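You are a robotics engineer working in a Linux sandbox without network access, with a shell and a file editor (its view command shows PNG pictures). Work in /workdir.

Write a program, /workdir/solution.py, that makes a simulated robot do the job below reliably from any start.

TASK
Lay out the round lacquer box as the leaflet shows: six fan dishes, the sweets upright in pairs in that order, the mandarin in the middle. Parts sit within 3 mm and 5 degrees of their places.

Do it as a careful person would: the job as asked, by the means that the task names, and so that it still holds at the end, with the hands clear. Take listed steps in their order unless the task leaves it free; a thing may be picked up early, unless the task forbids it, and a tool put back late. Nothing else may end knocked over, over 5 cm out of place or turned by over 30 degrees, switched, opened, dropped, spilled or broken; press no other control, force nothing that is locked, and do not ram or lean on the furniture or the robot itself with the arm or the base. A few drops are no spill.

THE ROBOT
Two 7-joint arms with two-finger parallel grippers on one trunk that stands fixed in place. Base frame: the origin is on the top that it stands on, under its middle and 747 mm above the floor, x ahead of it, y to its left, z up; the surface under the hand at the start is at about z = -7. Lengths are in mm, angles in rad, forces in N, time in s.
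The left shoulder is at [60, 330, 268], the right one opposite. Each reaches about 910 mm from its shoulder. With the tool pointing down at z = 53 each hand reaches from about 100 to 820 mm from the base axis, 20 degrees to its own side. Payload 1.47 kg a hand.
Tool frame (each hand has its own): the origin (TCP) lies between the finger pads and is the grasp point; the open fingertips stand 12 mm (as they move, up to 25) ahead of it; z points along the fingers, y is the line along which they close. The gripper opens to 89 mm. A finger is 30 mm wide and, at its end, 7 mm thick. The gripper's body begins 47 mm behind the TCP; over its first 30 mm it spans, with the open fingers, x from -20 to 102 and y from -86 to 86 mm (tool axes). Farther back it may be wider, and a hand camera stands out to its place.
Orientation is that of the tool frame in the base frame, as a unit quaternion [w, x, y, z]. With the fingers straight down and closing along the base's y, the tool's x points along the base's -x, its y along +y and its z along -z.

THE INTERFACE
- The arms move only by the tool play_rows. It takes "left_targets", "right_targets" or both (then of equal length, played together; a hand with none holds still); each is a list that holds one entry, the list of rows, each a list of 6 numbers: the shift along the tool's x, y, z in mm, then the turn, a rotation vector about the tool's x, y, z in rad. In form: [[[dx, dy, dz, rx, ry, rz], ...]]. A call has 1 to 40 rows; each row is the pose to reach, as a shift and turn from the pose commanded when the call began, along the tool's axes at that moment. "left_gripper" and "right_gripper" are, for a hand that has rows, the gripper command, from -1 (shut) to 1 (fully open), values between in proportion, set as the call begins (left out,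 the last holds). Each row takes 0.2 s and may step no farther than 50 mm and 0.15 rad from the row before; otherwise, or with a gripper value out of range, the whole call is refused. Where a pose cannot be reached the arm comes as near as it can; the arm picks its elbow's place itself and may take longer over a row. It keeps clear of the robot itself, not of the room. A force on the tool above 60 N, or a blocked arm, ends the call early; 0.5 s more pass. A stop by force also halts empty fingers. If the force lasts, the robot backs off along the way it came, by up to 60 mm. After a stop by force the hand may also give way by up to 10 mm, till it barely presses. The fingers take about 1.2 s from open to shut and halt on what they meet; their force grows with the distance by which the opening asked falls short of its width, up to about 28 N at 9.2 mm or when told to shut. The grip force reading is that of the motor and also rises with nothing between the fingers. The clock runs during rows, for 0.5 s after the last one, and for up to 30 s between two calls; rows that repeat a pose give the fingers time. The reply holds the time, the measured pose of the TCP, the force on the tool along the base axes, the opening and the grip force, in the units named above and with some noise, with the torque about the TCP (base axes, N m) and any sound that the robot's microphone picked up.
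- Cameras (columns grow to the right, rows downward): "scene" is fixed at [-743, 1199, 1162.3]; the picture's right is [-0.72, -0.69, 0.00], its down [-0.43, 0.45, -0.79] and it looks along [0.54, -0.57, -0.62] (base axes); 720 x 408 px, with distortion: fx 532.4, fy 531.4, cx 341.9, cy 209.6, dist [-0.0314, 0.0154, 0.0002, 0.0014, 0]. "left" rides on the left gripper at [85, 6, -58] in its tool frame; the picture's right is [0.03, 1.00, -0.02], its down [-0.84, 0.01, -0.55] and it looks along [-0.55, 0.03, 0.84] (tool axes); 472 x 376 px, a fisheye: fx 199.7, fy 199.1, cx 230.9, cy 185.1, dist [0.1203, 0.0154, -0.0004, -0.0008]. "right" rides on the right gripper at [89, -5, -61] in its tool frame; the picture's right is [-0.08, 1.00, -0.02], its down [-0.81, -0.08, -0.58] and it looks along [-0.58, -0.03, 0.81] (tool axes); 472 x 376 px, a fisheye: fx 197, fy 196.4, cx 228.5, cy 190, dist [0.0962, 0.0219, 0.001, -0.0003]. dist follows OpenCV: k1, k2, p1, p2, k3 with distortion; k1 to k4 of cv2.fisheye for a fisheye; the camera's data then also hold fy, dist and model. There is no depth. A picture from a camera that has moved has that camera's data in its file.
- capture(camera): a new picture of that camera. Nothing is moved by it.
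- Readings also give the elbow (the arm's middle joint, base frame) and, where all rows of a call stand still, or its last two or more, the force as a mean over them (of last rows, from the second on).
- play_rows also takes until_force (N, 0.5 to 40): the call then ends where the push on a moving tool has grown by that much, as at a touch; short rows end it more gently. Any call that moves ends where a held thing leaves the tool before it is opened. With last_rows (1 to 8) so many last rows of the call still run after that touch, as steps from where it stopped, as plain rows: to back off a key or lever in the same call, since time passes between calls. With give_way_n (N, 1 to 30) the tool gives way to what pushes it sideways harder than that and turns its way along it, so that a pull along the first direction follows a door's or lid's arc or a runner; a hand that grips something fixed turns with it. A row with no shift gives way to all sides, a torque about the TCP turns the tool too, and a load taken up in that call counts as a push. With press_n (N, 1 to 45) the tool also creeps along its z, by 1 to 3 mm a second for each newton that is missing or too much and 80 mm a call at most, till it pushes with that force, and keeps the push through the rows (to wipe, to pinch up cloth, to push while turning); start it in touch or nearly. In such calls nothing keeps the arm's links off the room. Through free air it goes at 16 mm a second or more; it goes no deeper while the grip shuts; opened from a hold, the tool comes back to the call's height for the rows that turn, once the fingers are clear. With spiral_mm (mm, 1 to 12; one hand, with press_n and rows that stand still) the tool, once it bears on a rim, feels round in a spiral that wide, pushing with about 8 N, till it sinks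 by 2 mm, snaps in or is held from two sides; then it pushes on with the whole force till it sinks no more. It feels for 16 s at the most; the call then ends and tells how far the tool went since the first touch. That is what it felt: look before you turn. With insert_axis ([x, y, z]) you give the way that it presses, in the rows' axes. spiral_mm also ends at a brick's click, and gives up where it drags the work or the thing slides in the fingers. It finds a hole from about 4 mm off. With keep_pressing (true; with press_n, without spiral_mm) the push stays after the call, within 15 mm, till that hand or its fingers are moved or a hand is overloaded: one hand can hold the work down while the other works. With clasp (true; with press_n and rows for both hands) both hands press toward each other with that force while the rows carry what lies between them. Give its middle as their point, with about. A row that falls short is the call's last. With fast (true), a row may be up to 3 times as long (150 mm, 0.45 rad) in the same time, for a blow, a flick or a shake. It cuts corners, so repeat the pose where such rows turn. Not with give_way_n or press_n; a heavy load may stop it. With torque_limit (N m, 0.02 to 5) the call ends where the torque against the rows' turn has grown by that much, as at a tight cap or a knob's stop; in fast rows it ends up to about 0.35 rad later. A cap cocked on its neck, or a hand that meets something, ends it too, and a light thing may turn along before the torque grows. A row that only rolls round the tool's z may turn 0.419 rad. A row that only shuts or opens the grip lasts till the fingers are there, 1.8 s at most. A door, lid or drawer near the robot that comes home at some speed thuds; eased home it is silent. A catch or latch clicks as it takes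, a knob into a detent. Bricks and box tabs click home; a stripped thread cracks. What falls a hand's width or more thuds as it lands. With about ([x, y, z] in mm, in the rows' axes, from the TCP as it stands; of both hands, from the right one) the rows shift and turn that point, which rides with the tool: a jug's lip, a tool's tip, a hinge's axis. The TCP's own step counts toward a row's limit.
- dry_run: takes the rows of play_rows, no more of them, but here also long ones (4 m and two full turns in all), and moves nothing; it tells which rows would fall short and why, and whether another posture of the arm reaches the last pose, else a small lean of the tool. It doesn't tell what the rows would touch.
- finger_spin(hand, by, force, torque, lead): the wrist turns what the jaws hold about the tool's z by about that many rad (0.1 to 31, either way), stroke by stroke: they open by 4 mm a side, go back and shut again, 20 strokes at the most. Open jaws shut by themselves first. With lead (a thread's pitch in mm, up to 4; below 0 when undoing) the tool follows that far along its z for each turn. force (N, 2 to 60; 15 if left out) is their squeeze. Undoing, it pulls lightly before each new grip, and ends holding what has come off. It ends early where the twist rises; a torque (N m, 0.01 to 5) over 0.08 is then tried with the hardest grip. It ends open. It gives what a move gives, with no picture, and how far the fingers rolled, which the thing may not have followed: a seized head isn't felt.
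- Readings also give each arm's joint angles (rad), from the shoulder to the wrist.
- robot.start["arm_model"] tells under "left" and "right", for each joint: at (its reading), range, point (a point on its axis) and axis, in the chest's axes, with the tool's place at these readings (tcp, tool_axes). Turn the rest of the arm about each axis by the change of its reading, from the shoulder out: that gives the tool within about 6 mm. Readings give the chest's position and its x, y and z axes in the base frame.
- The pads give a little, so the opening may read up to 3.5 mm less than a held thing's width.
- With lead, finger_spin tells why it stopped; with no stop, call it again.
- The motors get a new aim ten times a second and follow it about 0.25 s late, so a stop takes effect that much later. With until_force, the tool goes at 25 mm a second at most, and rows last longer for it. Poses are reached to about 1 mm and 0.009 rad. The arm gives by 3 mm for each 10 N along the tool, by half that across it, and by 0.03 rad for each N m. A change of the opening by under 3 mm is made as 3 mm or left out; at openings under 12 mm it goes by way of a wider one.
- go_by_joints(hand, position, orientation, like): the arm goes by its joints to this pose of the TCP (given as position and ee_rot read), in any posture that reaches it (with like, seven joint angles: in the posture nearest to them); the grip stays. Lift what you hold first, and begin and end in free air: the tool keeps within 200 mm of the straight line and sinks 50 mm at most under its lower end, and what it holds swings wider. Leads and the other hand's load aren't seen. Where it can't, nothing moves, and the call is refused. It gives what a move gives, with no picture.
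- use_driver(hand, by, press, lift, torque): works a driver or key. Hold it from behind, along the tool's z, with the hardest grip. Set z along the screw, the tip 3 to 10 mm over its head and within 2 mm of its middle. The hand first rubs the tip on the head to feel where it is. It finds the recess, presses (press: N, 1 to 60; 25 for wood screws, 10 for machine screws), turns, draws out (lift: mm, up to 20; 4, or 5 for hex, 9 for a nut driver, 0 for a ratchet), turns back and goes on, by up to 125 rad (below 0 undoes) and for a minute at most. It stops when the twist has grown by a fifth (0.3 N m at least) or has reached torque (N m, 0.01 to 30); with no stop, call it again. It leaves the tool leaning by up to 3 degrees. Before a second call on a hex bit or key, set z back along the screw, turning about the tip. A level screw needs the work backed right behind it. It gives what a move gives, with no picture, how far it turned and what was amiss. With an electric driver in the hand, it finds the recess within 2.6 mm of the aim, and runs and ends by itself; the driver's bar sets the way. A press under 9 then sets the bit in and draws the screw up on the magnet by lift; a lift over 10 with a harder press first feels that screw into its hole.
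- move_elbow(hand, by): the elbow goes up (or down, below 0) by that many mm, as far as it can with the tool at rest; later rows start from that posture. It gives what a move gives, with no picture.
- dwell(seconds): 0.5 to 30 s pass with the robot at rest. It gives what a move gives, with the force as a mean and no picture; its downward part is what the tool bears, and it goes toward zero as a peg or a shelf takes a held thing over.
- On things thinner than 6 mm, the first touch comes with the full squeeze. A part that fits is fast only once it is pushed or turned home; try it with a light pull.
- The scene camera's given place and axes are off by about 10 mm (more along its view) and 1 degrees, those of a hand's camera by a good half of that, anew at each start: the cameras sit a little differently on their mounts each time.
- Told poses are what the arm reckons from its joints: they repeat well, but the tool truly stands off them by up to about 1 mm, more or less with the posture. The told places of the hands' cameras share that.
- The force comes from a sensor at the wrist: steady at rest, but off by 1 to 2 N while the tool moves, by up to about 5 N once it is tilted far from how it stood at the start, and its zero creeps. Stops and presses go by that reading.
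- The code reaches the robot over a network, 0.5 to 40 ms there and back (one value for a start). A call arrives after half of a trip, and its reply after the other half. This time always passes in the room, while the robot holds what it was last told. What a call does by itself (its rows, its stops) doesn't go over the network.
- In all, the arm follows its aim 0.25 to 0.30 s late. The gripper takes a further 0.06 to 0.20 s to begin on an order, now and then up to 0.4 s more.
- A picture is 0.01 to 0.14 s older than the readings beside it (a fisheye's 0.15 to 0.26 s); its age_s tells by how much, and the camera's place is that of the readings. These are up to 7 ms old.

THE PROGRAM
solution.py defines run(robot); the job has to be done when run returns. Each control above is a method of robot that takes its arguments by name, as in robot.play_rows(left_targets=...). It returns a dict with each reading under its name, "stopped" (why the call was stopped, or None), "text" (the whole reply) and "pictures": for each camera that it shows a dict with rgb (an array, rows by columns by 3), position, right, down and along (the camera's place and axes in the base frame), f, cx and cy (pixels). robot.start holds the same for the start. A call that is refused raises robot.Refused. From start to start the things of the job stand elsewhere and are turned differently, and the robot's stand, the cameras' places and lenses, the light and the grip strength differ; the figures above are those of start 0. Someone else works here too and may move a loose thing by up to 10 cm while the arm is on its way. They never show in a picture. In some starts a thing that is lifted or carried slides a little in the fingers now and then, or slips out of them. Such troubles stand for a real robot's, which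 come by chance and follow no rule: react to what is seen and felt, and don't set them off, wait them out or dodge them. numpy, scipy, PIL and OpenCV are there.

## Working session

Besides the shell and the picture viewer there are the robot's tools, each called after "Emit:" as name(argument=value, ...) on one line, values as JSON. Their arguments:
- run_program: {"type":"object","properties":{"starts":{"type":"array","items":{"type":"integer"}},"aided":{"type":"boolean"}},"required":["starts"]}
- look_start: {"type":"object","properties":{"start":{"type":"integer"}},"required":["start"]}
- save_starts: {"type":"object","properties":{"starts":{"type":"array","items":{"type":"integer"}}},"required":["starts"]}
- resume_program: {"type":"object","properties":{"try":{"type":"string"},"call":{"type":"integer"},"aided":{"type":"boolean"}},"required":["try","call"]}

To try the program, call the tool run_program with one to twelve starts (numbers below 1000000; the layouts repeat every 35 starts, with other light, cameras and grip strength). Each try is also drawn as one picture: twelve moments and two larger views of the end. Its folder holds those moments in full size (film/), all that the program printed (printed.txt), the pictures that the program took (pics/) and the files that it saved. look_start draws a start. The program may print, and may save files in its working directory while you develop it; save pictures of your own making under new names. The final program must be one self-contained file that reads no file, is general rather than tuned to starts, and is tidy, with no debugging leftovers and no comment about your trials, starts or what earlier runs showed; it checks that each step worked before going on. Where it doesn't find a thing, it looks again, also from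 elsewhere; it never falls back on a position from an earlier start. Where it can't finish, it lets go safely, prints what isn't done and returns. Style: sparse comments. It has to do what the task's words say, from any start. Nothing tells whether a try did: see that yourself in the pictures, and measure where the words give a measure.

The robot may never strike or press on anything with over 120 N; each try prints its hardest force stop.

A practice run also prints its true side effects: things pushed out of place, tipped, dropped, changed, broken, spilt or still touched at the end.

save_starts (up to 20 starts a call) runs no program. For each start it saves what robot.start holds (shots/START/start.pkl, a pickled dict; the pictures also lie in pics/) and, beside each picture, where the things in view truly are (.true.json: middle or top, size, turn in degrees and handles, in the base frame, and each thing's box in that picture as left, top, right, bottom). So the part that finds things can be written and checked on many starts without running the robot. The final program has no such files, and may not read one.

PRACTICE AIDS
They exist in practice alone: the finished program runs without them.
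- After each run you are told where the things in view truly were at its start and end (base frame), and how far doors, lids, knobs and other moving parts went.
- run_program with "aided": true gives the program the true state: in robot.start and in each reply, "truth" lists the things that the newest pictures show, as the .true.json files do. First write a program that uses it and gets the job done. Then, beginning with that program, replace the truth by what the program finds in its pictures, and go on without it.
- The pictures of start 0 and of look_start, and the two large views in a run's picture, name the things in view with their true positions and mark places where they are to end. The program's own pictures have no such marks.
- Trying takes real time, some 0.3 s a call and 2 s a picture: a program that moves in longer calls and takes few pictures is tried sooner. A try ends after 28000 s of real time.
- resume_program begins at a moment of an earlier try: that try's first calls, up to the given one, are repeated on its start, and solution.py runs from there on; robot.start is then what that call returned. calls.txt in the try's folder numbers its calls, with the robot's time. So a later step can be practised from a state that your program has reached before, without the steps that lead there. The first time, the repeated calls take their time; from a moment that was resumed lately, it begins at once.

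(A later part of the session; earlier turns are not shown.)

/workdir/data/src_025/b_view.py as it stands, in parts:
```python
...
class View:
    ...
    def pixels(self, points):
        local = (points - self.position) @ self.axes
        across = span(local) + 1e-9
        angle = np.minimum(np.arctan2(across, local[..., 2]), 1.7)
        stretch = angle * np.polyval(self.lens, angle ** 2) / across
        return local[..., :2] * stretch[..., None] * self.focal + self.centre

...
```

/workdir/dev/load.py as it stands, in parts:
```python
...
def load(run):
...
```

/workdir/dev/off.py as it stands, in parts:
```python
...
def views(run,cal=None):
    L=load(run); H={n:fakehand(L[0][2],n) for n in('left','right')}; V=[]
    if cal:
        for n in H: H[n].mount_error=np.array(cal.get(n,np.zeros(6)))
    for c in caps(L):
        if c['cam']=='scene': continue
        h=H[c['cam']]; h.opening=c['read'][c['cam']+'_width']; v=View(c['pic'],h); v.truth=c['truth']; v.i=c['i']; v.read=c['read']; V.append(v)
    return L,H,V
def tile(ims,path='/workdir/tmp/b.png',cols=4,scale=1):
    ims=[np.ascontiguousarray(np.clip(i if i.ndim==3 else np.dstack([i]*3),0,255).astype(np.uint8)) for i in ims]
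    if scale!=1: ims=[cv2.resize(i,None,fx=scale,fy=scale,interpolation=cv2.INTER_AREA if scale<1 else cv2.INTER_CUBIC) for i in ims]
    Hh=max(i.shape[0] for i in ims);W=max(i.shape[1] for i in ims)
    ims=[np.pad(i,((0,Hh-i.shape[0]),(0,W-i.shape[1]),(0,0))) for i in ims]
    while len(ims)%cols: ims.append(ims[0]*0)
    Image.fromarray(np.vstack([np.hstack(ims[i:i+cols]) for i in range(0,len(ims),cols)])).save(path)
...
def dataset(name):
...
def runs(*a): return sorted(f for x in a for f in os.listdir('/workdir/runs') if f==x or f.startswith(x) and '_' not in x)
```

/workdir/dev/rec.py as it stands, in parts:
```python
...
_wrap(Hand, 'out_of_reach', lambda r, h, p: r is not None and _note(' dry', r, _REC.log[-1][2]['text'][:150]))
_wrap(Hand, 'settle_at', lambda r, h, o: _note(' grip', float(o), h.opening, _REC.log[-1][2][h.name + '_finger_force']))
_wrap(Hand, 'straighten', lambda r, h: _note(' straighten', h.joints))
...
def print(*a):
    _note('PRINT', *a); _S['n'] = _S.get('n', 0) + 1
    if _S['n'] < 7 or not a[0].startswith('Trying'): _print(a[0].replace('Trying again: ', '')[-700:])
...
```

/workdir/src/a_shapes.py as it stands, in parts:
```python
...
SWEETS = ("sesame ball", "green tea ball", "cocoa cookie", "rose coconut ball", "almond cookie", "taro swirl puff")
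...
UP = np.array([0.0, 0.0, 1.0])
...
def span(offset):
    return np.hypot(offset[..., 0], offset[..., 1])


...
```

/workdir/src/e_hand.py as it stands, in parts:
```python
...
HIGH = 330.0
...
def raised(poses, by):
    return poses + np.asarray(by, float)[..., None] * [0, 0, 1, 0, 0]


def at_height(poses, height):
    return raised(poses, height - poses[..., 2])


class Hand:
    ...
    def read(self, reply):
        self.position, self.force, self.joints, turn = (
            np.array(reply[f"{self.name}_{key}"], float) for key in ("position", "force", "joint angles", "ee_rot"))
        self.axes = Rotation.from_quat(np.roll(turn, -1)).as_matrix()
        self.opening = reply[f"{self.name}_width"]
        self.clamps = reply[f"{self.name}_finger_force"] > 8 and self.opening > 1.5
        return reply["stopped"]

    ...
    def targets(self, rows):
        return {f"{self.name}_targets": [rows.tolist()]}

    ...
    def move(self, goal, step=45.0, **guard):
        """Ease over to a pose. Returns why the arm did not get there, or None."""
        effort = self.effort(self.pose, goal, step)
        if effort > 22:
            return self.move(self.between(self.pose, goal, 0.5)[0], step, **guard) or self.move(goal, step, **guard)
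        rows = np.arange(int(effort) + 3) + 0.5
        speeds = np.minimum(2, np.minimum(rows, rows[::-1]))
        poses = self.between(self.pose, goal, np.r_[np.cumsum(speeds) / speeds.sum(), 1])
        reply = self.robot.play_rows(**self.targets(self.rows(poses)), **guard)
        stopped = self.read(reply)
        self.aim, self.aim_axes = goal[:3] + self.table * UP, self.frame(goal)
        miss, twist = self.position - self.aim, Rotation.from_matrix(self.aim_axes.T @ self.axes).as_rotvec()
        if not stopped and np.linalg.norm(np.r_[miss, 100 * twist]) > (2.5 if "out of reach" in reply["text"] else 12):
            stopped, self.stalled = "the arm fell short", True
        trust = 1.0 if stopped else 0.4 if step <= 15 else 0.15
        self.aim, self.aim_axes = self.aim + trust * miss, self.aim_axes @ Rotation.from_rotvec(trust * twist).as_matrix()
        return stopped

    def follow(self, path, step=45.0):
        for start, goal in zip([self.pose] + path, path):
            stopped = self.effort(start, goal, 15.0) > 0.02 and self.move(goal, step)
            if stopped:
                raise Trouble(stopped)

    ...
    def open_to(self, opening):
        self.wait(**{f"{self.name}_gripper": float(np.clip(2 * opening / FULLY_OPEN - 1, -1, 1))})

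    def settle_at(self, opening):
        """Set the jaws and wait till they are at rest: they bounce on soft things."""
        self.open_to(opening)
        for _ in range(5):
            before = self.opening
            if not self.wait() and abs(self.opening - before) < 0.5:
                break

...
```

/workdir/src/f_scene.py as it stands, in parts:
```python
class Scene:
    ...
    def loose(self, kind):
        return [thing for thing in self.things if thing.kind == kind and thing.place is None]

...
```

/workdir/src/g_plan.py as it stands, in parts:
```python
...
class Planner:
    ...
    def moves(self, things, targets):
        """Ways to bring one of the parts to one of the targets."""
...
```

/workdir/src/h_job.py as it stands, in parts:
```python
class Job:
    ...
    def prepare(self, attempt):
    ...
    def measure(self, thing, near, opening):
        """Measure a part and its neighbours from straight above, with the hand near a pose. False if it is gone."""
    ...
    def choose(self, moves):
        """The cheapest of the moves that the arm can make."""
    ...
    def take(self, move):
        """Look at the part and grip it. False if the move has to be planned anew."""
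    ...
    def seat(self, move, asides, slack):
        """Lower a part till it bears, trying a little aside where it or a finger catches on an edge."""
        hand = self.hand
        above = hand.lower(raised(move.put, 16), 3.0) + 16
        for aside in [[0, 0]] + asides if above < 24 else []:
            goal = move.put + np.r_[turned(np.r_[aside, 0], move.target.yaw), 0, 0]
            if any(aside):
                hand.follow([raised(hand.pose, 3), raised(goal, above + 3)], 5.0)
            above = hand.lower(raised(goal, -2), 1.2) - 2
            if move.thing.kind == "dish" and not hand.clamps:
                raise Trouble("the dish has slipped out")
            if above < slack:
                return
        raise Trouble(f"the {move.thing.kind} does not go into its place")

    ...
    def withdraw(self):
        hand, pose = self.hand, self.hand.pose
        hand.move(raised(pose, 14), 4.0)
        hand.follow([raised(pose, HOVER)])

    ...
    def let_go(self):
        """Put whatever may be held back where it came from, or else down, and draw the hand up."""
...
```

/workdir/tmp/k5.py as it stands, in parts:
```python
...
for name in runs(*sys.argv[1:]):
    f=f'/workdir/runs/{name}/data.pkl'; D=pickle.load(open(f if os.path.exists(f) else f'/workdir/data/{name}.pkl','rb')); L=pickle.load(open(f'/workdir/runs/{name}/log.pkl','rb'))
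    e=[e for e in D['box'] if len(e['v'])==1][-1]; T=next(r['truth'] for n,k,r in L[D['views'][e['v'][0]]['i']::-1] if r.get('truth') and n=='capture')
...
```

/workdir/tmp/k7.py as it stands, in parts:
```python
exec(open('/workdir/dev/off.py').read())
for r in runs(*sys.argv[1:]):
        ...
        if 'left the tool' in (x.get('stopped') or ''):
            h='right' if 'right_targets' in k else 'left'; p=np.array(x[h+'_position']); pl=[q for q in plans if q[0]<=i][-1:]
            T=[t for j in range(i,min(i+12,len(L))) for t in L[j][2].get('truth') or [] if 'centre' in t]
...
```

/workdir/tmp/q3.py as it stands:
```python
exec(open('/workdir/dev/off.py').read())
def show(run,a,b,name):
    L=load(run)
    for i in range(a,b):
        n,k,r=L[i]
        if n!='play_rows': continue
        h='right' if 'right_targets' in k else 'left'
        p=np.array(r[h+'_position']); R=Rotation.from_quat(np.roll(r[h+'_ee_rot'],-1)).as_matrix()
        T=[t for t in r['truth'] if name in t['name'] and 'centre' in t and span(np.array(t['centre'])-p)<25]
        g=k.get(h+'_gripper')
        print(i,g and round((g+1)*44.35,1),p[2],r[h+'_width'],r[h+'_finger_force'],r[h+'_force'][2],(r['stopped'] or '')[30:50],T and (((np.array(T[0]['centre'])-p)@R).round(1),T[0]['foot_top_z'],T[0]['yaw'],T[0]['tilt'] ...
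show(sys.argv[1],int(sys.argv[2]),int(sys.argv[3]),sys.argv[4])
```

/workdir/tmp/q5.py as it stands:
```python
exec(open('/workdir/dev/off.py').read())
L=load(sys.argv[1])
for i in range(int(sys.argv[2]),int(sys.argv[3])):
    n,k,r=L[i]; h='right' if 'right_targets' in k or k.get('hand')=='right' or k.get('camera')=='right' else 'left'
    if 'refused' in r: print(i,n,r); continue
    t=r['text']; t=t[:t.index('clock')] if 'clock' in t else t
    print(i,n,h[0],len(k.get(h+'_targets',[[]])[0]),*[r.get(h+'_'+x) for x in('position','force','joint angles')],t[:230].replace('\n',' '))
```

```bash
cd /workdir && cat dev/load.py; ls runs/*/pics -d | while read d; do echo $d $(ls $d | wc -l); done | awk '$2>5' | tr '\n' ';'; df -h /workdir | tail -1; ls data | head -80 | tr '\n' ' '; grep -h " box True" runs/025*/notes.txt runs/032*/notes.txt | awk '{print substr($4,1,3)}' | sort | uniq -c
```

```text
import pickle,numpy as np,glob,os,json
from PIL import Image
def load(run):
    d=f'/workdir/runs/{run}'
    log=pickle.load(open(d+'/log.pkl','rb'))
    files=sorted((f for f in glob.glob(d+'/pics/*.png') if not os.path.basename(f).startswith('000')),key=lambda f:int(os.path.basename(f).split('_')[0]))
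    k=0
    for n,kw,r in log[1:]:
        for c,p in r.get('pictures',{}).items():
            assert files[k].endswith(c+'.png'),(files[k],c)
            p['rgb']=np.array(Image.open(files[k]).convert('RGB')); p['file']=files[k]; k+=1
    return log
def caps(log):
    out=[];last=log[0][2]
    for i,(n,kw,r) in enumerate(log):
        if 'left_position' in r: last=r
        if i:
            for c,p in r.get('pictures',{}).items(): out.append(dict(i=i,cam=c,pic=p,read=last,truth=r.get('truth')))
    return out
runs/013_start0/pics 42;runs/014_start0/pics 70;runs/015_start0/pics 188;runs/015_start12/pics 188;runs/015_start16/pics 140;runs/016_start36/pics 42;runs/016_start37/pics 70;runs/016_start38/pics 46;runs/016_start39/pics 46;runs/016_start40/pics 46;runs/016_start41/pics 46;runs/016_start43/pics 46;runs/016_start45/pics 46;runs/016_start46/pics 70;runs/016_start48/pics 30;runs/016_start49/pics 46;runs/016_start50/pics 30;runs/017_start47/pics 248;runs/017_start51/pics 344;runs/017_start70/pics 126;runs/017_start71/pics 170;runs/017_start74/pics 160;runs/017_start75/pics 220;runs/018_start70/pics 6;runs/019_start71/pics 86;runs/019_start75/pics 102;runs/020_start0/pics 194;runs/020_start71/pics 146;runs/020_start75/pics 210;runs/021_start0/pics 194;runs/021_start12/pics 194;runs/021_start71/pics 158;runs/021_start75/pics 34;runs/022_start15/pics 90;runs/022_start28/pics 62;runs/022_start30/pics 78;runs/022_start4/pics 78;runs/023_start0/pics 74;runs/023_start12/pics 72;runs/023_start15/pics 90;runs/023_start28/pics 98;runs/023_start30/pics 90;runs/023_start32/pics 90;runs/023_start4/pics 90;runs/023_start9/pics 64;runs/024_start0/pics 232;runs/024_start1/pics 238;runs/024_start4/pics 306;runs/024_start7/pics 236;runs/025_start1/pics 226;runs/025_start10/pics 246;runs/025_start13/pics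 214;runs/025_start15/pics 278;runs/025_start24/pics 176;runs/025_start29/pics 112;runs/025_start3/pics 248;runs/025_start30/pics 222;runs/025_start33/pics 220;runs/025_start5/pics 254;runs/026_start4/pics 18;runs/027_start4/pics 16;runs/028_start4/pics 6;runs/029_start0/pics 6;runs/029_start1/pics 6;runs/029_start2/pics 6;runs/029_start3/pics 6;runs/030_start24/pics 78;runs/030_start30/pics 94;runs/031_start24/pics 70;runs/031_start3/pics 70;runs/032_start11/pics 268;runs/032_start15/pics 370;runs/032_start23/pics 208;runs/032_start24/pics 338;runs/032_start29/pics 284;runs/032_start30/pics 322;/dev/vda        252G  3.6G   78G   5% /
015_start0.pkl 015_start12.pkl 015_start16.pkl 016_start36.pkl 016_start37.pkl 016_start38.pkl 016_start39.pkl 016_start40.pkl 016_start41.pkl 016_start43.pkl 016_start45.pkl 016_start46.pkl 016_start48.pkl 016_start49.pkl 016_start50.pkl 017_start47.pkl 017_start51.pkl 017_start70.pkl 017_start71.pkl 017_start74.pkl 017_start75.pkl 024_start0.pkl 024_start1.pkl 024_start4.pkl 024_start7.pkl map0.pkl map1.pkl map2.pkl map3.pkl src_025       8 0.6
     29 0.7
    227 0.8
    810 0.9
      9 1.0
```

```bash
cd /workdir && W=170 ./nt 032_start15 765 850 | grep -v "track\|box True"; python tmp/q3.py 032_start15 772 793 rose; echo; W=170 ./nt 032_start30 500 545 | grep -v "track\|box True"; python tmp/q3.py 032_start30 510 526 green;  echo; W=170 ./nt 032_start29 585 630 | grep -v "track\|box True"; python tmp/q3.py 032_start29 592 612 rose
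```

```text
769/p123 MISS rose (3, 1) True [-0.1 -0.5] E[-0.5 0.5 -1.2]
770/p123 PLAN rose right 1.89 [274.3 -641.5 37.6 5.5 0.] (3, -1) [320.8 -414.6 43.7 4.9 0.] [8. 0. -33.7] 41.95
776/p124 lower 0.21 [-0.2 -0.1 -0.1] None
779/p124 grip 25.95 26.50 0.90
783/p125 held False
784/p125 lower -0.58 [-0.3 0.1 -0.4] None
786/p125 lower 3.12 [0. -0.1 -0.2] stop3
789/p125 grip 29.05 28.80 0.10
797/p127 MISS rose (3, -1) False [-2.7 1.5] 
797/p127 PRINT Trying again: the rose coconut ball has not arrived
800/p127 straighten [0.5 -0.6 -0. 2.4 -0. 1.1 0.]
807/p129 detect rose coconut ball (array([273.4, -649.7, 3.9]), 150) unseen ['t1.00[265.4 -737.5 3.9]', 't1.00[158.6 -616.9 3.9]', 'r0.95E[1.8 1.2 0.7] TILT180', 'a0.86E[
808/p129 PLAN rose right 1.53 [350.9 -575.9 37.6 2.1 0.] (3, -1) [321.1 -414.5 43.9 1.8 0.] [-8. 0. -33.7] 41.95
814/p130 lower 0.31 [-0.3 0.1 -0.3] None
816/p130 grip 25.95 26.80 1.50
820/p131 held (array([0.3, 0. , -0.1]), 180)
821/p131 lower 0.31 [-0.4 0.1 -0.3] None
823/p131 lower 2.91 [0. 0.1 0.1] stop3
824/p131 STOP stop4 the held thing left the tool; the commanded pose is now the measured one [-0.3 -0.1 -0.4]
826/p131 grip 29.05 29.50 0.20
831/p132 MISS rose (3, -1) True [-2.1 -0.1] E[0.6 -1. -0.4] TILT180
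832/p132 PUSH rose right 0.06 [338.9 -427.6 48.1 1.7 0.] (3, -1) [342.9 -428.6 48.1 1.7 0.] [0. 20.9 -37.2] 65.22
836/p133 MISS rose (3, -1) True [-2.1 -0.2] E[0.3 -1. -0.5] TILT180
838/p133 lower 0.38 [0. 0. -0.1] None
844/p134 MISS rose (3, -1) True [1.6 0.2] E[0.6 -0.7 -0.3] TILT180
845/p134 PUSH rose right 0.06 [294.4 -418.4 40.5 1.8 0.] (3, -1) [290.8 -417.8 40.5 1.8 0.] [0. -32.6 -29.6] 88.70
849/p135 MISS rose (3, -1) True [1.6 0.1] E[0.2 -1.1 -0.3] TILT180
772 None 80.8 65.2 0.0 -0.4  []
773 42.0 80.7 42.5 0.0 -0.3  []
775 None 65.6 42.5 0.1 -0.3  (array([-7.6, -0.3, 56.6]), [-4.0, 21.0], -57.0, 0)
776 None 30.6 42.5 0.1 -0.1  (array([-6.7, -0.5, 21.6]), [-4.0, 21.0], -57.0, 0)
777 26.0 30.6 30.4 0.1 -0.2  (array([-6.8, -0.4, 21.6]), [-4.0, 21.0], -57.0, 0)
778 None 30.6 26.5 1.2 -0.3  (array([-6.8, -0.4, 21.6]), [-4.0, 21.0], -57.0, 0)
779 None 30.6 26.5 0.9 -0.2  (array([-6.8, -0.4, 21.6]), [-4.0, 21.0], -57.0, 0)
780 None 70.0 26.5 0.8 -0.6  (array([-7.4,  0.3, 22. ]), [35.0, 60.0], -57.0, 0)
781 None 70.8 25.9 0.1 -0.2  []
783 None 70.8 25.9 0.1 -0.4  []
784 None 52.3 25.9 0.1 -0.4  []
785 None 38.0 25.9 0.1 0.5 : the force on the t []
786 None 38.0 25.9 0.0 -0.2  the force on the to []
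787 None 38.9 25.9 0.0 -0.3  []
788 29.1 38.8 28.8 0.1 -0.6  []
789 None 38.9 28.8 0.1 -0.1  []
790 None 53.4 28.8 0.0 -0.2  []
791 None 99.3 28.8 0.1 -0.5  []

501/p79 lower 0.16 [0.1 0.2 -0.1] None
507/p80 MISS green (1, 1) True [0.1 0.2] E[-0.2 0.3 -0.2]
508/p80 PLAN green right 2.12 [342.3 -751.7 37.2 4.6 0.] (1, -1) [308.6 -464.1 44.3 4.9 0.] [8. 0. -33.4] 41.41
514/p81 lower 0.38 [0. 0.3 0.] None
516/p81 grip 25.41 25.10 0.00
520/p82 held False
521/p82 lower -0.76 [-0.2 0.3 0.1] None
523/p82 lower 2.14 [0.1 0.3 0.1] stop3
526/p82 grip 28.51 28.50 0.00
534/p84 MISS green (1, -1) False [-2.3 0.9] 
534/p84 PRINT Trying again: the green tea ball has not arrived
537/p84 straighten [0.5 -0.6 -0. 2.4 -0. 1.1 0.]
544/p86 detect green tea ball (array([334.2, -754.9, 3.8]), 150) unseen ['t0.92[197.9 -634.6 3.8]', 'c1.00E[0.1 -1.4 0.7]', 'c1.00E[1. -1.9 0.7]', 't1.00[377.7 -748.8 3.8
545/p86 PLAN green right 1.99 [343.3 -752.9 37.3 1.2 0.] (1, -1) [307.6 -464.1 44.2 1.8 0.] [-8. 0. -33.4] 41.41
510 None 84.1 64.2 0.1 -0.1  []
511 41.4 84.1 41.4 0.0 -0.1  []
513 None 63.4 41.4 0.0 -0.2  (array([-8.9,  0.2, 56.4]), [-6.0, 19.0], -132.0, 0)
514 None 28.5 41.4 0.1 0.0  (array([-8.2, -0.3, 21.5]), [-6.0, 19.0], -132.0, 0)
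515 25.4 28.7 25.1 0.0 0.0  the held thing left (array([-7.2, -0.5, 21.7]), [-6.0, 19.0], -132.0, 0)
516 None 28.7 25.1 0.0 0.0  (array([-7.2, -0.5, 21.7]), [-6.0, 19.0], -132.0, 0)
517 None 68.2 25.1 0.0 -0.3  (array([-7.4, -0.5, 61.2]), [-6.0, 19.0], -133.0, 0)
518 None 67.6 25.1 0.0 -0.2  []
520 None 67.9 25.1 0.1 -0.2  (array([24.5, -1.4, 53.9]), [2.0, 26.0], 122.0, 0)
521 None 50.8 25.1 0.1 0.1  (array([24.2, -0.3, 36.8]), [2.0, 26.0], 122.0, 0)
522 None 35.7 25.1 0.1 0.3 : the force on the t (array([24. , -0.7, 21.6]), [2.0, 26.0], 122.0, 0)
523 None 35.7 25.1 0.1 0.1  the force on the to (array([23.9, -1. , 21.7]), [2.0, 26.0], 123.0, 0)
524 None 36.5 25.1 0.0 -0.2  (array([23.9, -1.1, 22.5]), [2.0, 26.0], 122.0, 0)
525 28.5 36.4 28.5 0.0 -0.1  (array([23.8, -1. , 22.4]), [2.0, 26.0], 122.0, 0)

590/p88 MISS cocoa (2, 1) True [-0.2 0.4] E[1.5 1.3 1.5]
591/p88 PLAN rose right 0.81 [282.7 -625.4 38.4 4.1 0.] (3, -1) [337.9 -395.3 46.3 3. 0.] [-8. 0. -34.3] 43.05
597/p89 lower 0.70 [-0.2 0.2 -0.5] None
599/p89 grip 27.05 27.60 0.00
602/p90 held False
603/p90 lower -0.47 [-0.5 -0.2 -0.6] None
605/p90 lower 2.63 [-0.2 0.3 -0.2] stop4
608/p90 grip 30.15 30.40 0.00
618/p92 MISS rose (3, -1) False [-1.8 0.7] 
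618/p92 PRINT Trying again: the rose coconut ball has not arrived
626/p94 detect rose coconut ball (array([290.1, -624.8, 4.1]), 150) unseen ['r1.00E[-0.5 -2.7 0.6]', 't1.00[302.9 -729.7 4.1]', 't1.00[174.4 -653.3 4.1]', 'r1.00E[0.4 1.3
627/p94 PLAN rose right 1.69 [298.4 -623.7 38.4 4. 0.] (3, 1) [319.5 -390.3 45.5 3.2 0.] [8. 0. -34.4] 43.05
593 None 87.4 67.6 0.1 -0.7  []
594 43.1 87.4 43.7 0.1 -0.7  []
596 None 68.1 43.7 0.1 -0.7  (array([ 7. ,  1.8, 57.1]), [-2.0, 24.0], -171.0, 0)
597 None 33.6 43.7 0.0 -0.5  (array([ 8. ,  2. , 22.6]), [-2.0, 24.0], -171.0, 0)
598 27.1 32.6 27.6 0.1 -0.7  the held thing left (array([ 7.9,  1.5, 21.6]), [-2.0, 24.0], -169.0, 0)
599 None 32.7 27.6 0.0 -0.5  (array([ 7.9,  0.2, 21.7]), [-2.0, 24.0], -168.0, 0)
600 None 73.5 27.6 0.0 -0.9  (array([ 8.6,  0.5, 62.5]), [-2.0, 24.0], -167.0, 0)
601 None 74.0 27.6 0.1 -0.6  []
603 None 55.4 27.6 0.0 -0.6  []
604 None 40.5 27.6 0.1 0.1 : the force on the t []
605 None 40.5 27.6 0.1 -0.2  the force on the to []
606 None 41.6 27.6 0.0 -0.6  []
607 30.2 41.3 30.4 0.1 -1.0  []
608 None 41.3 30.4 0.0 -1.2  []
609 None 55.7 30.4 0.1 -1.0  []
610 None 101.7 30.4 0.1 -1.2  []
```

```bash
cd /workdir && ls runs | tr '\n' ' '; grep -il "dent\|squash\|crush" runs/*/printed.txt runs/*/calls.txt; for r in runs/00[3-9]* runs/010*; do echo $r; tail -n 12 $r/printed.txt | cut -c1-200; done | head -120
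```

```text
002_start1 004_start0 005_start0 006_start0 007_start0 008_start0 009_start0 010_start0 011_start0 011_start1 011_start15 011_start19 011_start7 011_start9 012_start0 013_start0 014_start0 015_start0 015_start12 015_start16 016_start36 016_start37 016_start38 016_start39 016_start40 016_start41 016_start43 016_start45 016_start46 016_start48 016_start49 016_start50 017_start47 017_start51 017_start70 017_start71 017_start74 017_start75 018_start70 019_start71 019_start75 020_start0 020_start71 020_start75 021_start0 021_start12 021_start71 021_start75 022_start15 022_start28 022_start30 022_start4 023_start0 023_start12 023_start15 023_start28 023_start30 023_start32 023_start4 023_start9 024_start0 024_start1 024_start4 024_start7 025_start1 025_start10 025_start13 025_start15 025_start24 025_start29 025_start3 025_start30 025_start33 025_start5 026_start4 027_start4 028_start4 029_start0 029_start1 029_start2 029_start3 030_start24 030_start30 031_start24 031_start3 032_start11 032_start15 032_start23 032_start24 032_start29 032_start30 runs/004_start0
box left err [ 0.5  0.1 -0.5] [-0.002 -0.002 -0.006] None [] J [-1.   -0.85  1.47  2.55  1.05  1.04  2.84] F [0.1, -0.1, 0.1] w 88.7 0.1 t 9.0 0.6
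box left err [0.  0.1 0.1] [-0.002 -0.001  0.001] None [] J [-1.69 -0.78  1.83  2.01  0.74  1.62  2.9 ] F [0.4, 0.4, -0.2] w 88.7 0.0 t 10.7 0.8
up left err [-0.2 -0.5  0. ] [ 0.002 -0.002  0.004] None [] J [-0.9  -0.96  1.1   2.4   0.84  1.4   2.9 ] F [0.0, -0.1, -0.1] w 88.7 0.0 t 12.5 1.1
dish left err [ 0.   0.7 -0.1] [-0.002  0.     0.002] None [] J [-1.16 -0.8   0.89  2.71  0.67  1.11  2.35] F [0.2, -0.2, -0.1] w 88.7 0.1 t 14.4 0.9
dish left err [-0.1 -0.9  0.2] [ 0.004  0.002 -0.008] None [] J [-1.19 -0.61  1.12  2.89  0.85  0.75  2.28] F [0.0, -0.2, -0.1] w 88.7 0.1 t 15.7 0.6
dish left err [ 0.5  0.7 -0.6] [-0.006  0.004  0.004] None [] J [-1.21 -0.6   1.12  2.88  0.84  0.75  2.29] F [-0.1, -0.2, -0.1] w 44.4 0.0 t 17.5 0.8
dish left err [0.  0.  0.1] [ 0.002 -0.004  0.004] None [] J [-1.19 -0.61  1.11  2.89  0.85  0.75  2.29] F [-0.1, 0.0, -0.2] w 0.0 23.1 t 19.2 1.1
dish left err [-0.1 -0.1  0.4] [ 0.    -0.002 -0.004] None [] J [-1.12 -0.95  0.72  2.68  0.59  1.31  2.33] F [-0.1, -0.2, -0.2] w 88.7 0.0 t 21.5 1.2
tray right err [-0.3 -0.3  0.6] [0. 0. 0.] None [] J [ 0.55 -0.34  0.17  2.46  0.06  1.02 -2.47] F [0.0, 0.1, -0.1] w 88.7 0.1 t 23.1 0.8
tray right err [-0.5  0.8 -0.5] [0.    0.    0.002] None [] J [ 0.62 -0.3   0.25  2.75  0.11  0.68 -2.37] F [0.0, 0.0, 0.0] w 88.7 0.1 t 24.4 0.9
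tray right err [0.6 0.2 0.1] [ 0.    -0.002 -0.006] None [] J [ 0.61  0.07  0.3   2.52 -0.04  0.55 -2.19] F [-0.1, -0.1, 0.2] w 88.7 0.1 t 25.7 0.7
tray right err [ 0.5 -0.7 -0.2] [ 0.002  0.004 -0.002] None [] J [ 0.42 -0.49 -0.    2.59  0.    1.05 -2.72] F [-0.2, 0.1, 0.0] w 88.7 0.1 t 27.6 1.0
runs/005_start0
box left err [-0.8 -0.6  0.1] [-0.002  0.006  0.004] None [] J [-1.   -0.85  1.47  2.54  1.04  1.05  2.85] F [0.1, -0.2, 0.0] w 88.7 0.1 t 8.9 0.5
box left err [0.3 0.1 0.7] [-0.003 -0.001  0.003] None [] J [-1.69 -0.78  1.83  2.01  0.74  1.61  2.9 ] F [0.3, 0.4, -0.2] w 88.7 0.1 t 10.7 0.8
up left err [ 0.1 -0.1 -0.6] [-0.004  0.002  0.   ] None [] J [-0.9  -0.96  1.1   2.4   0.84  1.4   2.89] F [0.0, -0.1, -0.1] w 88.7 0.1 t 12.4 0.8
dish left err [0.  0.5 0.8] [ 0.002 -0.004  0.   ] None [] J [-1.15 -0.8   0.88  2.72  0.67  1.1   2.35] F [0.0, -0.2, 0.0] w 88.7 0.1 t 14.3 1.0
dish left err [ 0.2 -0.2  0.6] [ 0.     0.    -0.002] None [] J [-1.19 -0.61  1.11  2.88  0.85  0.76  2.29] F [0.0, -0.1, -0.1] w 88.7 0.0 t 15.7 0.8
dish left err [ 0.5 -0.2 -0.3] [ 0.002  0.    -0.002] None [] J [-1.2  -0.61  1.12  2.88  0.85  0.75  2.28] F [-0.1, -0.2, -0.2] w 44.4 0.0 t 17.4 0.8
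dish left err [-0.5  0.6 -0.3] [ 0.002  0.    -0.002] None [] J [-1.2  -0.61  1.12  2.89  0.85  0.75  2.28] F [0.1, -0.2, -0.2] w 0.0 22.8 t 19.2 0.8
dish left err [ 0.4 -0.4  0.3] [-0.006  0.002  0.004] None [] J [-1.12 -0.94  0.72  2.68  0.59  1.32  2.34] F [-0.1, -0.1, -0.2] w 88.7 0.1 t 21.5 1.1
tray right err [-0.5 -0.2  0.2] [0.    0.    0.002] None [] J [ 0.55 -0.34  0.17  2.46  0.06  1.02 -2.47] F [0.0, -0.1, 0.1] w 88.7 0.0 t 23.1 1.0
tray right err [-0.2  0.3  0. ] [ 0.    -0.002 -0.008] None [] J [ 0.62 -0.3   0.25  2.75  0.11  0.69 -2.36] F [0.0, 0.0, -0.1] w 88.7 0.1 t 24.4 0.7
tray right err [ 0.6  0.5 -0.1] [ 0.    -0.002  0.   ] None [] J [ 0.61  0.07  0.3   2.52 -0.04  0.56 -2.19] F [-0.1, -0.1, 0.1] w 88.7 0.0 t 25.8 0.7
tray right err [ 0.5 -0.6  0. ] [0.    0.004 0.002] None [] J [ 0.42 -0.49  0.    2.59  0.    1.05 -2.73] F [-0.3, 0.1, 0.0] w 88.7 0.1 t 27.7 0.9
runs/006_start0
fa right err [-0.7  0.4  0.6] [ 0.    -0.003  0.001] None [] J [ 0.58  0.52  0.3   1.9  -1.85  0.77 -0.9 ] F [0.1, -0.9, 0.6] w 88.7 0.1 t 7.5 0.6
fa right err [-0.5 -0.3  0.1] [ 0.002 -0.003  0.002] None [] J [ 0.58  0.53  0.3   1.9  -1.85  0.78 -0.89] F [0.2, -1.1, 0.4] w 88.7 0.0 t 8.4 0.5
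fa right err [-0.   0.2  0. ] [-0.005  0.004 -0.006] None [] J [ 0.58  0.52  0.3   1.93 -1.86  0.78 -0.88] F [0.1, -0.9, 0.3] w 88.7 0.0 t 9.3 0.5
fa right err [0.3 0.2 0.4] [ 0.    -0.002  0.001] None [] J [ 0.6   0.56  0.3   1.89 -1.86  0.79 -0.88] F [-0.1, -1.2, 0.3] w 88.7 0.0 t 10.3 0.5
persp right err [-0.5 -0.5  0.4] [ 0.006  0.004 -0.   ] None [] J [ 0.78  0.87  0.36  1.38 -1.65  0.95 -1.15] F [0.1, -1.0, 0.4] w 88.7 0.2 t 11.9 0.8
persp right err [ 0.6 -0.2 -0.4] [-0.    -0.    -0.001] None [] J [ 0.8   0.89  0.36  1.36 -1.65  0.96 -1.15] F [0.2, -1.1, 0.2] w 88.7 0.1 t 12.9 0.5
s7 right err [-0.4  0.5  0.3] [ 0.    -0.     0.001] None [] J [ 0.7   0.69  0.37  1.52 -1.6   0.9  -1.21] F [0.0, -0.9, 0.6] w 88.7 0.1 t 14.1 0.6
s8 right err [ 0.4 -0.8  0.3] [-0.    -0.    -0.001] None [] J [ 0.54  0.42  0.3   1.92 -1.75  0.71 -1.03] F [0.2, -0.8, 0.5] w 88.7 0.0 t 15.8 0.8
s4 right err [0.6 0.8 0.5] [-0.    -0.    -0.001] None [] J [ 0.5   0.4   0.3   1.79 -1.59  0.66 -1.25] F [0.0, -1.0, 0.5] w 88.7 0.1 t 16.9 0.6
s3 right err [-0.7  0.3 -0.8] [-0.002  0.004  0.005] None [] J [ 0.65  0.63  0.35  1.46 -1.5   0.84 -1.38] F [0.0, -0.8, 0.4] w 88.7 0.1 t 18.3 0.7
s2 right err [-0.1 -0.5  0.5] [-0.001 -0.005  0.   ] None [] J [ 0.82  0.92  0.36  0.99 -1.44  0.99 -1.54] F [0.3, -0.9, 0.7] w 88.7 0.0 t 19.8 0.7
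s6 right err [-0.2  0.1 -0.6] [0.002 0.004 0.002] None [] J [ 0.82  0.9   0.37  1.16 -1.52  0.99 -1.37] F [0.1, -0.9, 0.4] w 88.7 0.0 t 20.9 0.6
runs/007_start0
go left err [-0.4  0.6 -0.4] [ 0.    -0.002  0.002] None [] J [-0.78 -0.91  0.58  2.57  0.46  1.41  2.67] F [0.1, -0.1, -0.1] w 88.7 0.1 t 1.8 0.9
go right err [ 0.2 -0.2 -0.3] [ 0.    -0.002  0.002] None [] J [ 0.63 -0.16  0.24  2.15  0.04  1.15 -2.29] F [0.0, 0.1, 0.1] w 88.7 0.0 t 3.3 0.8
go left err [-0.4 -1.  -0.1] [ 0.     0.    -0.002] None [] J [-0.66 -0.95  0.79  2.64  0.64  1.33  2.84] F [-0.1, -0.1, 0.0] w 31.6 0.0 t 4.6 0.7
go right err [ 0.5  0.4 -0. ] [-0.     0.001 -0.004] None [] J [ 2.69 -0.86 -1.58  2.2  -1.02  0.62 -3.06] F [0.3, -0.3, 0.4] w 88.7 0.0 t 8.2 1.8
far right err [-0.3 -0.  -0. ] [0.001 0.003 0.004] None [] J [ 2.56 -1.21 -1.67  2.26 -2.03  0.08 -2.44] F [0.5, 0.0, 1.0] w 88.7 0.2 t 10.1 1.2
side right err [ 0.1 -0.4 -0.5] [-0.001  0.001 -0.006] None [] J [ 2.75 -1.31 -1.68  2.12 -2.11  0.19 -2.39] F [0.9, -0.2, 0.6] w 88.7 0.0 t 11.5 0.7
go left err [ 0.6 -4.8  0.3] [ 0.003 -0.001 -0.362] None [] J [-0.93 -1.2   0.92  2.61  0.83  1.54  3.06] F [0.1, -0.2, -0.2] w 31.6 0.0 t 13.1 0.8
go left err [0.5 0.3 0.2] [ 0.003 -0.    -1.133] None [] J [-0.93 -1.2   0.92  2.62  0.83  1.54  3.06] F [0.1, -0.1, -0.2] w 31.6 0.1 t 13.8 0.4
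go left err [ 0.3  0.3 -0.2] [ 0.003 -0.    -1.135] None [] J [-0.93 -1.2   0.92  2.62  0.83  1.54  3.06] F [-1.1, 0.2, -1.0] w 88.7 0.0 t 15.1 0.7
go left err [0.1 0.2 0.2] [-0.    -0.003 -1.133] None [] J [-0.93 -1.2   0.91  2.62  0.83  1.54  3.06] F [0.1, -0.1, -0.1] w 48.4 2.1 t 15.8 0.5
go left err [ 0.2  0.2 20.2] [ 1.000e-03 -1.000e-03 -1.135e+00] None [] J [-0.93 -1.2   0.91  2.62  0.83  1.54  3.06] F [0.0, -0.1, -0.2] w 30.7 0.1 t 17.1 0.7
runs/008_start0
140 -45 right hand would fall short: row 3 (row 3: joint 2, 4 at its end (1 is at the shoulder); short by 78.0 mm and 0.0 rad; another posture of the arm reaches the last pose) 0.4
140 -15 right hand would fall short: row 2, 3 (row 2: the arm would meet the robot's body; short by 35.0 mm and 0.0 rad; no clear posture reaches the last pose from here; it does with the tool turned 
120 -180 right hand would fall short: row 2, 3 (row 2: joint 2, 4 at its end (1 is at the shoulder); short by 19.0 mm and 0.0 rad; no clear posture reaches the last pose from here; it does with the to
120 -135 right hand would fall short: row 2, 3 (row 2: joint 2, 4 at its end (1 is at the shoulder); short by 19.0 mm and 0.0 rad; no clear posture reaches the last pose from here) 0.2
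120 -90 right hand would fall short: row 2, 3 (row 2: the arm would meet the robot's body; short by 39.0 mm and 0.0 rad; no clear posture reaches the last pose from here) 0.3
120 -45 right hand would fall short: row 2, 3 (row 2: joint 2, 4 at its end (1 is at the shoulder); short by 19.0 mm and 0.0 rad; no clear posture reaches the last pose from here; it does with the too
120 -15 right hand would fall short: row 2, 3 (row 2: the arm would meet the robot's body; short by 55.0 mm and 0.0 rad; no clear posture reaches the last pose from here; it does with the tool turned 
100 -180 right hand would fall short: row 2, 3 (row 2: joint 2, 4 at its end (1 is at the shoulder); short by 39.0 mm and 0.0 rad; no clear posture reaches the last pose from here; it does with the to
100 -135 right hand would fall short: row 2, 3 (row 2: joint 2, 4 at its end (1 is at the shoulder); short by 39.0 mm and 0.0 rad; no clear posture reaches the last pose from here) 0.2
100 -90 right hand would fall short: row 2, 3 (row 2: the arm would meet the robot's body; short by 59.0 mm and 0.0 rad; no clear posture reaches the last pose from here) 0.4
100 -45 right hand would fall short: row 2, 3 (row 2: joint 2, 4 at its end (1 is at the shoulder); short by 39.0 mm and 0.0 rad; no clear posture reaches the last pose from here) 0.4
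100 -15 right hand would fall short: row 2, 3 (row 2: the arm would meet the robot's body; short by 75.0 mm and 0.0 rad; no clear posture reaches the last pose from here) 0.5
runs/009_start0
go right err [-0.4  0.   0. ] [-0.003 -0.    -0.003] None [] J [ 0.72  0.03  0.26  2.7  -0.02  0.42 -0.56] F [0.0, 0.1, 0.1] w 42.0 0.1 t 91.0 0.7
grip 39 -> 39.1 0.1 [250.7, -41.0, 30.2] [0.0, 0.2, 0.2] None 92.7
grip 36 -> 36.0 0.1 [250.7, -41.0, 30.1] [0.0, 0.1, 0.2] None 93.8
grip 33 -> 33.1 0.2 [250.7, -41.0, 30.1] [-0.1, 0.2, 0.4] None 95.0
grip 30 -> 30.4 0.1 [250.7, -41.0, 30.5] [0.0, 0.1, 0.2] stopped in row 3 (right hand): the held thing left the tool; the commanded pose is now the measured one 97.1
go right err [-0.3 -0.4  0.1] [-0.003 -0.    -0.003] None [] J [ 0.73 -0.08  0.27  2.69  0.04  0.53 -0.61] F [-0.2, 0.1, -0.2] w 30.4 0.6 t 98.4 1.1
{'name': 'cocoa cookie', 'centre': [251.0, -41.0, 36.0], 'size': [34.0, 34.0, 18.0], 'yaw': 94.0, 'tilt': 0, 'foot_top_z': [27.0, 45.0]}
go right err [ 0.2  0.  -0.1] [0.001 0.004 0.003] None [] J [ 0.72  0.02  0.27  2.7  -0.    0.43 -0.59] F [-0.1, 0.2, 0.0] w 30.4 0.4 t 99.8 1.0
touch [251.4, -40.4, 29.7] stopped in row 12 (right hand): the force on the tool changed by as much as was asked; the commanded pose now lies on the row's line, as far along as the tool got F [-0.3, 0
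grip 42 -> 42.3 0.0 [251.4, -40.4, 29.7] [-0.1, 0.1, 0.0] None 104.2
go right err [-0.7 -0.2  0.2] [ 0.001  0.001 -0.003] None [] J [ 0.72 -0.14  0.27  2.68  0.07  0.6  -0.63] F [0.0, 0.1, 0.1] w 42.3 0.0 t 106.1 0.9
{'name': 'cocoa cookie', 'centre': [251.0, -40.0, 7.0], 'size': [34.0, 34.0, 18.0], 'yaw': 95.0, 'tilt': 0, 'foot_top_z': [-2.0, 16.0]}
runs/010_start0
grip 58 -> 64.4 18.6 [438.9, 426.1, 30.5] [-0.4, -0.4, 1.4] None 94.7
grip 55 -> 64.4 27.0 [438.9, 426.1, 30.5] [0.1, 0.0, 0.1] None 95.8
go left err [-0.1 -0.2  0. ] [ 0.004 -0.002 -0.006] None [] J [-0.78  0.03  0.53  2.53 -0.03  0.58  1.24] F [-0.1, -0.1, -0.9] w 64.4 27.9 t 97.4 1.4
{'name': 'fan dish', 'centre': [437.0, 427.0, 45.0], 'size': [113.0, 68.0, 24.0], 'yaw': -96.0, 'tilt': 0, 'foot_top_z': [32.0, 57.0]}
go left err [0.9 0.7 0.1] [-0.003 -0.003  0.   ] None [] J [-0.48 -0.42  0.84  2.85  0.53  0.64  2.19] F [-0.1, -0.1, -0.9] w 64.4 27.4 t 99.5 1.9
go left err [-0.2 -0.7 -0.1] [0.006 0.006 0.   ] None [] J [-0.67 -0.52  1.06  2.83  0.7   0.73  2.97] F [-0.1, -0.1, -1.1] w 64.4 27.5 t 101.7 2.0
go left err [ 0.2 -0.1  0.2] [ 0.    -0.002 -0.002] None [] J [-0.75 -0.49  1.16  2.84  0.77  0.67  2.92] F [-0.1, 0.1, -0.9] w 64.4 27.3 t 102.6 0.8
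place [339.6, 255.7, 39.1] stopped in row 18 (left hand): the force on the tool changed by as much as was asked; the commanded pose now lies on the row's line, as far along as the tool got F [-0.3, 0.
grip 72 -> 71.6 0.1 [339.2, 255.9, 38.9] [0.0, -0.1, -0.1] None 108.7
go left err [-0.1 -0.5  0.4] [-0.002 -0.002  0.006] None [] J [-0.67 -0.7   1.01  2.8   0.76  0.91  2.91] F [0.0, -0.1, -0.2] w 71.6 0.1 t 111.1 1.4
{'name': 'fan dish', 'centre': [339.0, 253.0, 14.0], 'size': [113.0, 68.0, 24.0], 'yaw': 4.0, 'tilt': 0, 'foot_top_z': [2.0, 26.0]}
go left err [ 0.5  0.8 -0.1] [ 0.004  0.001 -0.004] None [] J [-1.73 -0.55  1.85  2.33  0.56  1.38  2.89] F [0.2, 0.4, -0.3] w 71.6 0.0 t 112.8 0.9
```

```bash
cd /workdir && cat > tmp/g1.py <<'E'
exec(open('/workdir/dev/off.py').read())
# grips on sweets: asked, opening, force against true size
rows={}
for name in runs(*sys.argv[1:]):
    L=pickle.load(open(f'/workdir/runs/{name}/log.pkl','rb')); s=None
    for i,(n,k,r) in enumerate(L):
        for t in r.get('truth') or []:
            if 'lacquer' in t['name']: s=t['size'][0]/240
        if n!='play_rows': continue
        h='right' if 'right_targets' in k else 'left'; g=k.get(h+'_gripper')
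        if g is None: continue
        p=np.array(r[h+'_position']); ask=(g+1)*44.35
        if not(22<ask<34 and p[2]<45 and L[i-1][2].get(h+'_width',0)>ask+4.5): continue
        T=sorted([t for t in r['truth'] if 'centre' in t and span(np.array(t['centre'])-p)<16 and t['name'] in SWEETS],key=lambda t:span(np.array(t['centre'])-p))
        j=i
        while L[j+1][0]=='play_rows' and not np.any(L[j+1][1][h+'_targets']): j+=1
        kind=T[0]['name'] if T else '?'
        rows.setdefault(kind,[]).append((T[0]['size'][0]/s if T else 0,T[0]['size'][1]/s if T else 0,T[0]['size'][2]/s if T else 0,ask,L[j][2][h+'_width']-ask,L[j][2][h+'_finger_force'],L[j+1][2][h+'_width']-ask,L[j+1][2][h+'_finger_force'],any(bool(L[m][2]['stopped']) for m in range(i,j+1)),r[h+'_width']-ask))
for k,v in rows.items():
    v=np.array(v,float); print(k,len(v),'size',v[:,:3].mean(0),v[:,:3].std(0),'over',np.percentile(v[:,6],[0,10,50,90,100]),'F',np.percentile(v[:,7],[0,10,50,90,100]),'stop',v[:,8].sum(),'bounce',(v[:,9]>2).sum())
E
python tmp/g1.py 024 025 032
```

```text
sesame ball 37 size [30.31 30.31 27.09] [0.27 0.27 0.3 ] over [-0.25  0.02  0.21  0.78  1.1 ] F [0.   0.2  0.6  2.38 3.3 ] stop 10.0 bounce 2
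green tea ball 38 size [30.32 30.32 27.12] [0.27 0.27 0.3 ] over [-0.75 -0.28  0.23  0.99  1.1 ] F [0.   0.1  0.85 1.93 2.5 ] stop 12.0 bounce 4
cocoa cookie 37 size [31.94 31.94 17.04] [0.26 0.26 0.3 ] over [-0.61 -0.08  0.4   0.74  0.88] F [0.1  0.2  0.7  1.34 2.4 ] stop 11.0 bounce 6
rose coconut ball 38 size [30.3  30.3  27.09] [0.27 0.27 0.3 ] over [-1.35 -0.43  0.28  0.9   1.1 ] F [0.   0.27 0.8  1.81 3.5 ] stop 14.0 bounce 11
? 49 size [0. 0. 0.] [0. 0. 0.] over [-0.71 -0.03  0.29  0.8   1.02] F [0.   0.28 0.7  1.58 2.4 ] stop 12.0 bounce 5
almond cookie 20 size [31.94 31.94 17.07] [0.27 0.27 0.3 ] over [-0.17 -0.07  0.34  0.86  0.91] F [0.   0.2  0.5  1.41 3.6 ] stop 4.0 bounce 2
```

```bash
cd /workdir && cat > tmp/v1.py <<'E'
exec(open('/workdir/dev/off.py').read())
D=dataset('032_start15'); ims=[]
for n in (124,128,129,130,131,132,134,136):
    v=D.views[n-1]
    for t in v.truth:
        if 'rose' in t['name'] and (t['tilt'] or n==124 and t['centre'][1]<-600):
            c=v.pixels(np.array(t['centre'])-v.hand.table*UP)
            im=cv2.getRectSubPix(v.rgb.astype(np.uint8),(90,90),(float(c[0]),float(c[1]))); ims.append(im)
tile(ims,scale=4)
E
python tmp/v1.py; python tmp/q5.py 032_start15 780 783 | cut -c1-260
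```

```text
780 play_rows r 5 [274.7, -641.6, 70.0] [-0.1, 0.0, -0.6] [0.557, -0.176, -1.553, 2.564, -0.318, 0.602, -2.171] 
781 play_rows r 12 [320.5, -414.5, 70.8] [0.0, -0.1, -0.2] [0.316, -0.457, -0.738, 2.902, -0.517, 0.654, -1.386] 
782 capture r 0 None None None taken
```

View /workdir/tmp/b.png

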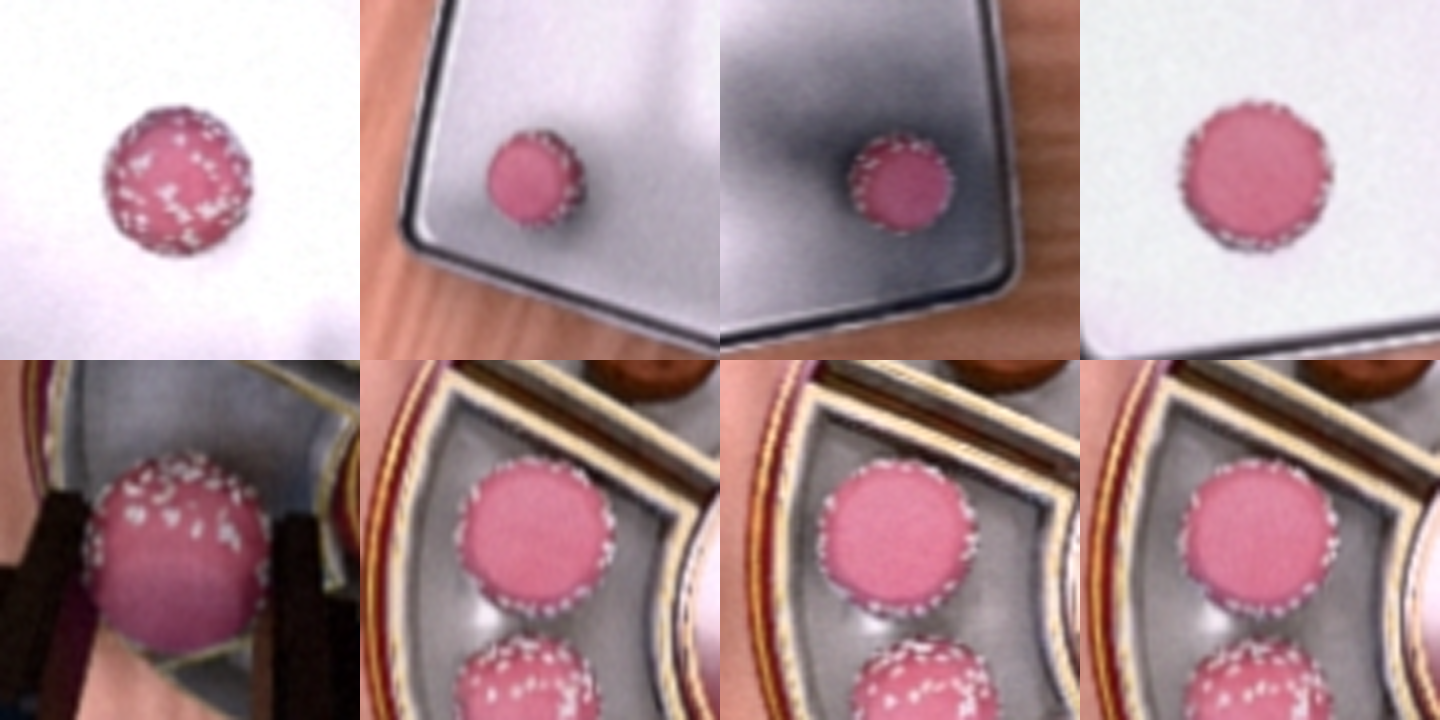

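```bash
cd /workdir && for r in runs/02[0-5]* runs/032*; do n=$(grep -E "PRINT.*(left the tool|not arrived|slipped|does not go)" $r/notes.txt | sed -E 's/\/p[0-9]+ PRINT Trying again: (the )?/:/; s/stopped in row ([0-9]+).*/LEFT\1/; s/ has not arrived/-NA/; s/ does not go into its place/-NOGO/' | tr '\n' ' '); [ -n "$n" ] && echo $(basename $r) $n; done | cut -c1-220
cat > tmp/e13.py <<'E'
def _lay(self):
    for hand in self.hands: hand.follow([at_height(hand.pose, HIGH), hand.rest])
    self.prepare(0)
    S = self.scene; k0 = int(S.box.at[0] / 10) % 6; sq = [3, 3.7, 4.5, 5.5, 7, 12]
    for i, kind in enumerate(SWEETS):
        q = sq[(i + k0) % 6]; out = []
        for t in S.loose(kind):
            try:
                m = self.choose([m for m in self.planner.moves([t], [replace(t)])])
                m = replace(m, grasp=replace(m.grasp, tight=m.grasp.width - q, width=m.grasp.width - q / 2)); n = len(_REC.log)
                while not self.take(m): pass
                h = self.hand; h.follow([raised(h.pose, 20)], 30.0); h.follow([raised(h.pose, -20)], 10.0)
                j = max(j for j in range(n, len(_REC.log)) if h.name + '_gripper' in _REC.log[j][1])
                out.append(' '.join(f"{m.grasp.width + q / 2 - r[h.name + '_width']:.1f}/{r[h.name + '_finger_force']}" for _, _, r in _REC.log[j:]))
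                h.settle_at(m.grasp.width + 12); self.holding = None; self.withdraw(); self.measure(t, h.pose, h.opening)
            except Trouble as e: out.append(str(e)); self.let_go()
        _p2(f'{kind} {q}: ' + ' | '.join(out))
Job.lay_out = _lay
def _score(): return ''
_p2 = print
def print(*a): a[0].startswith('Not done') or _p2(*a)
E
./mk tmp/e13.py
```

```text
024_start4 316:sesame ball-NA
025_start10 386:green tea ball-NA
025_start15 201:LEFT5 319:dish-NOGO 781:almond cookie-NA
025_start24 106:LEFT8 331:LEFT4
025_start29 221:dish-NOGO
025_start30 123:LEFT7 173:dish-NOGO
025_start5 498:cocoa cookie-NA
032_start15 227:LEFT5 797:rose coconut ball-NA
032_start23 695:almond cookie-NOGO
032_start24 104:LEFT5 294:LEFT5
032_start29 240:dish-NOGO 275:dish-NOGO 618:rose coconut ball-NA
032_start30 534:green tea ball-NA
1945 solution.py
```

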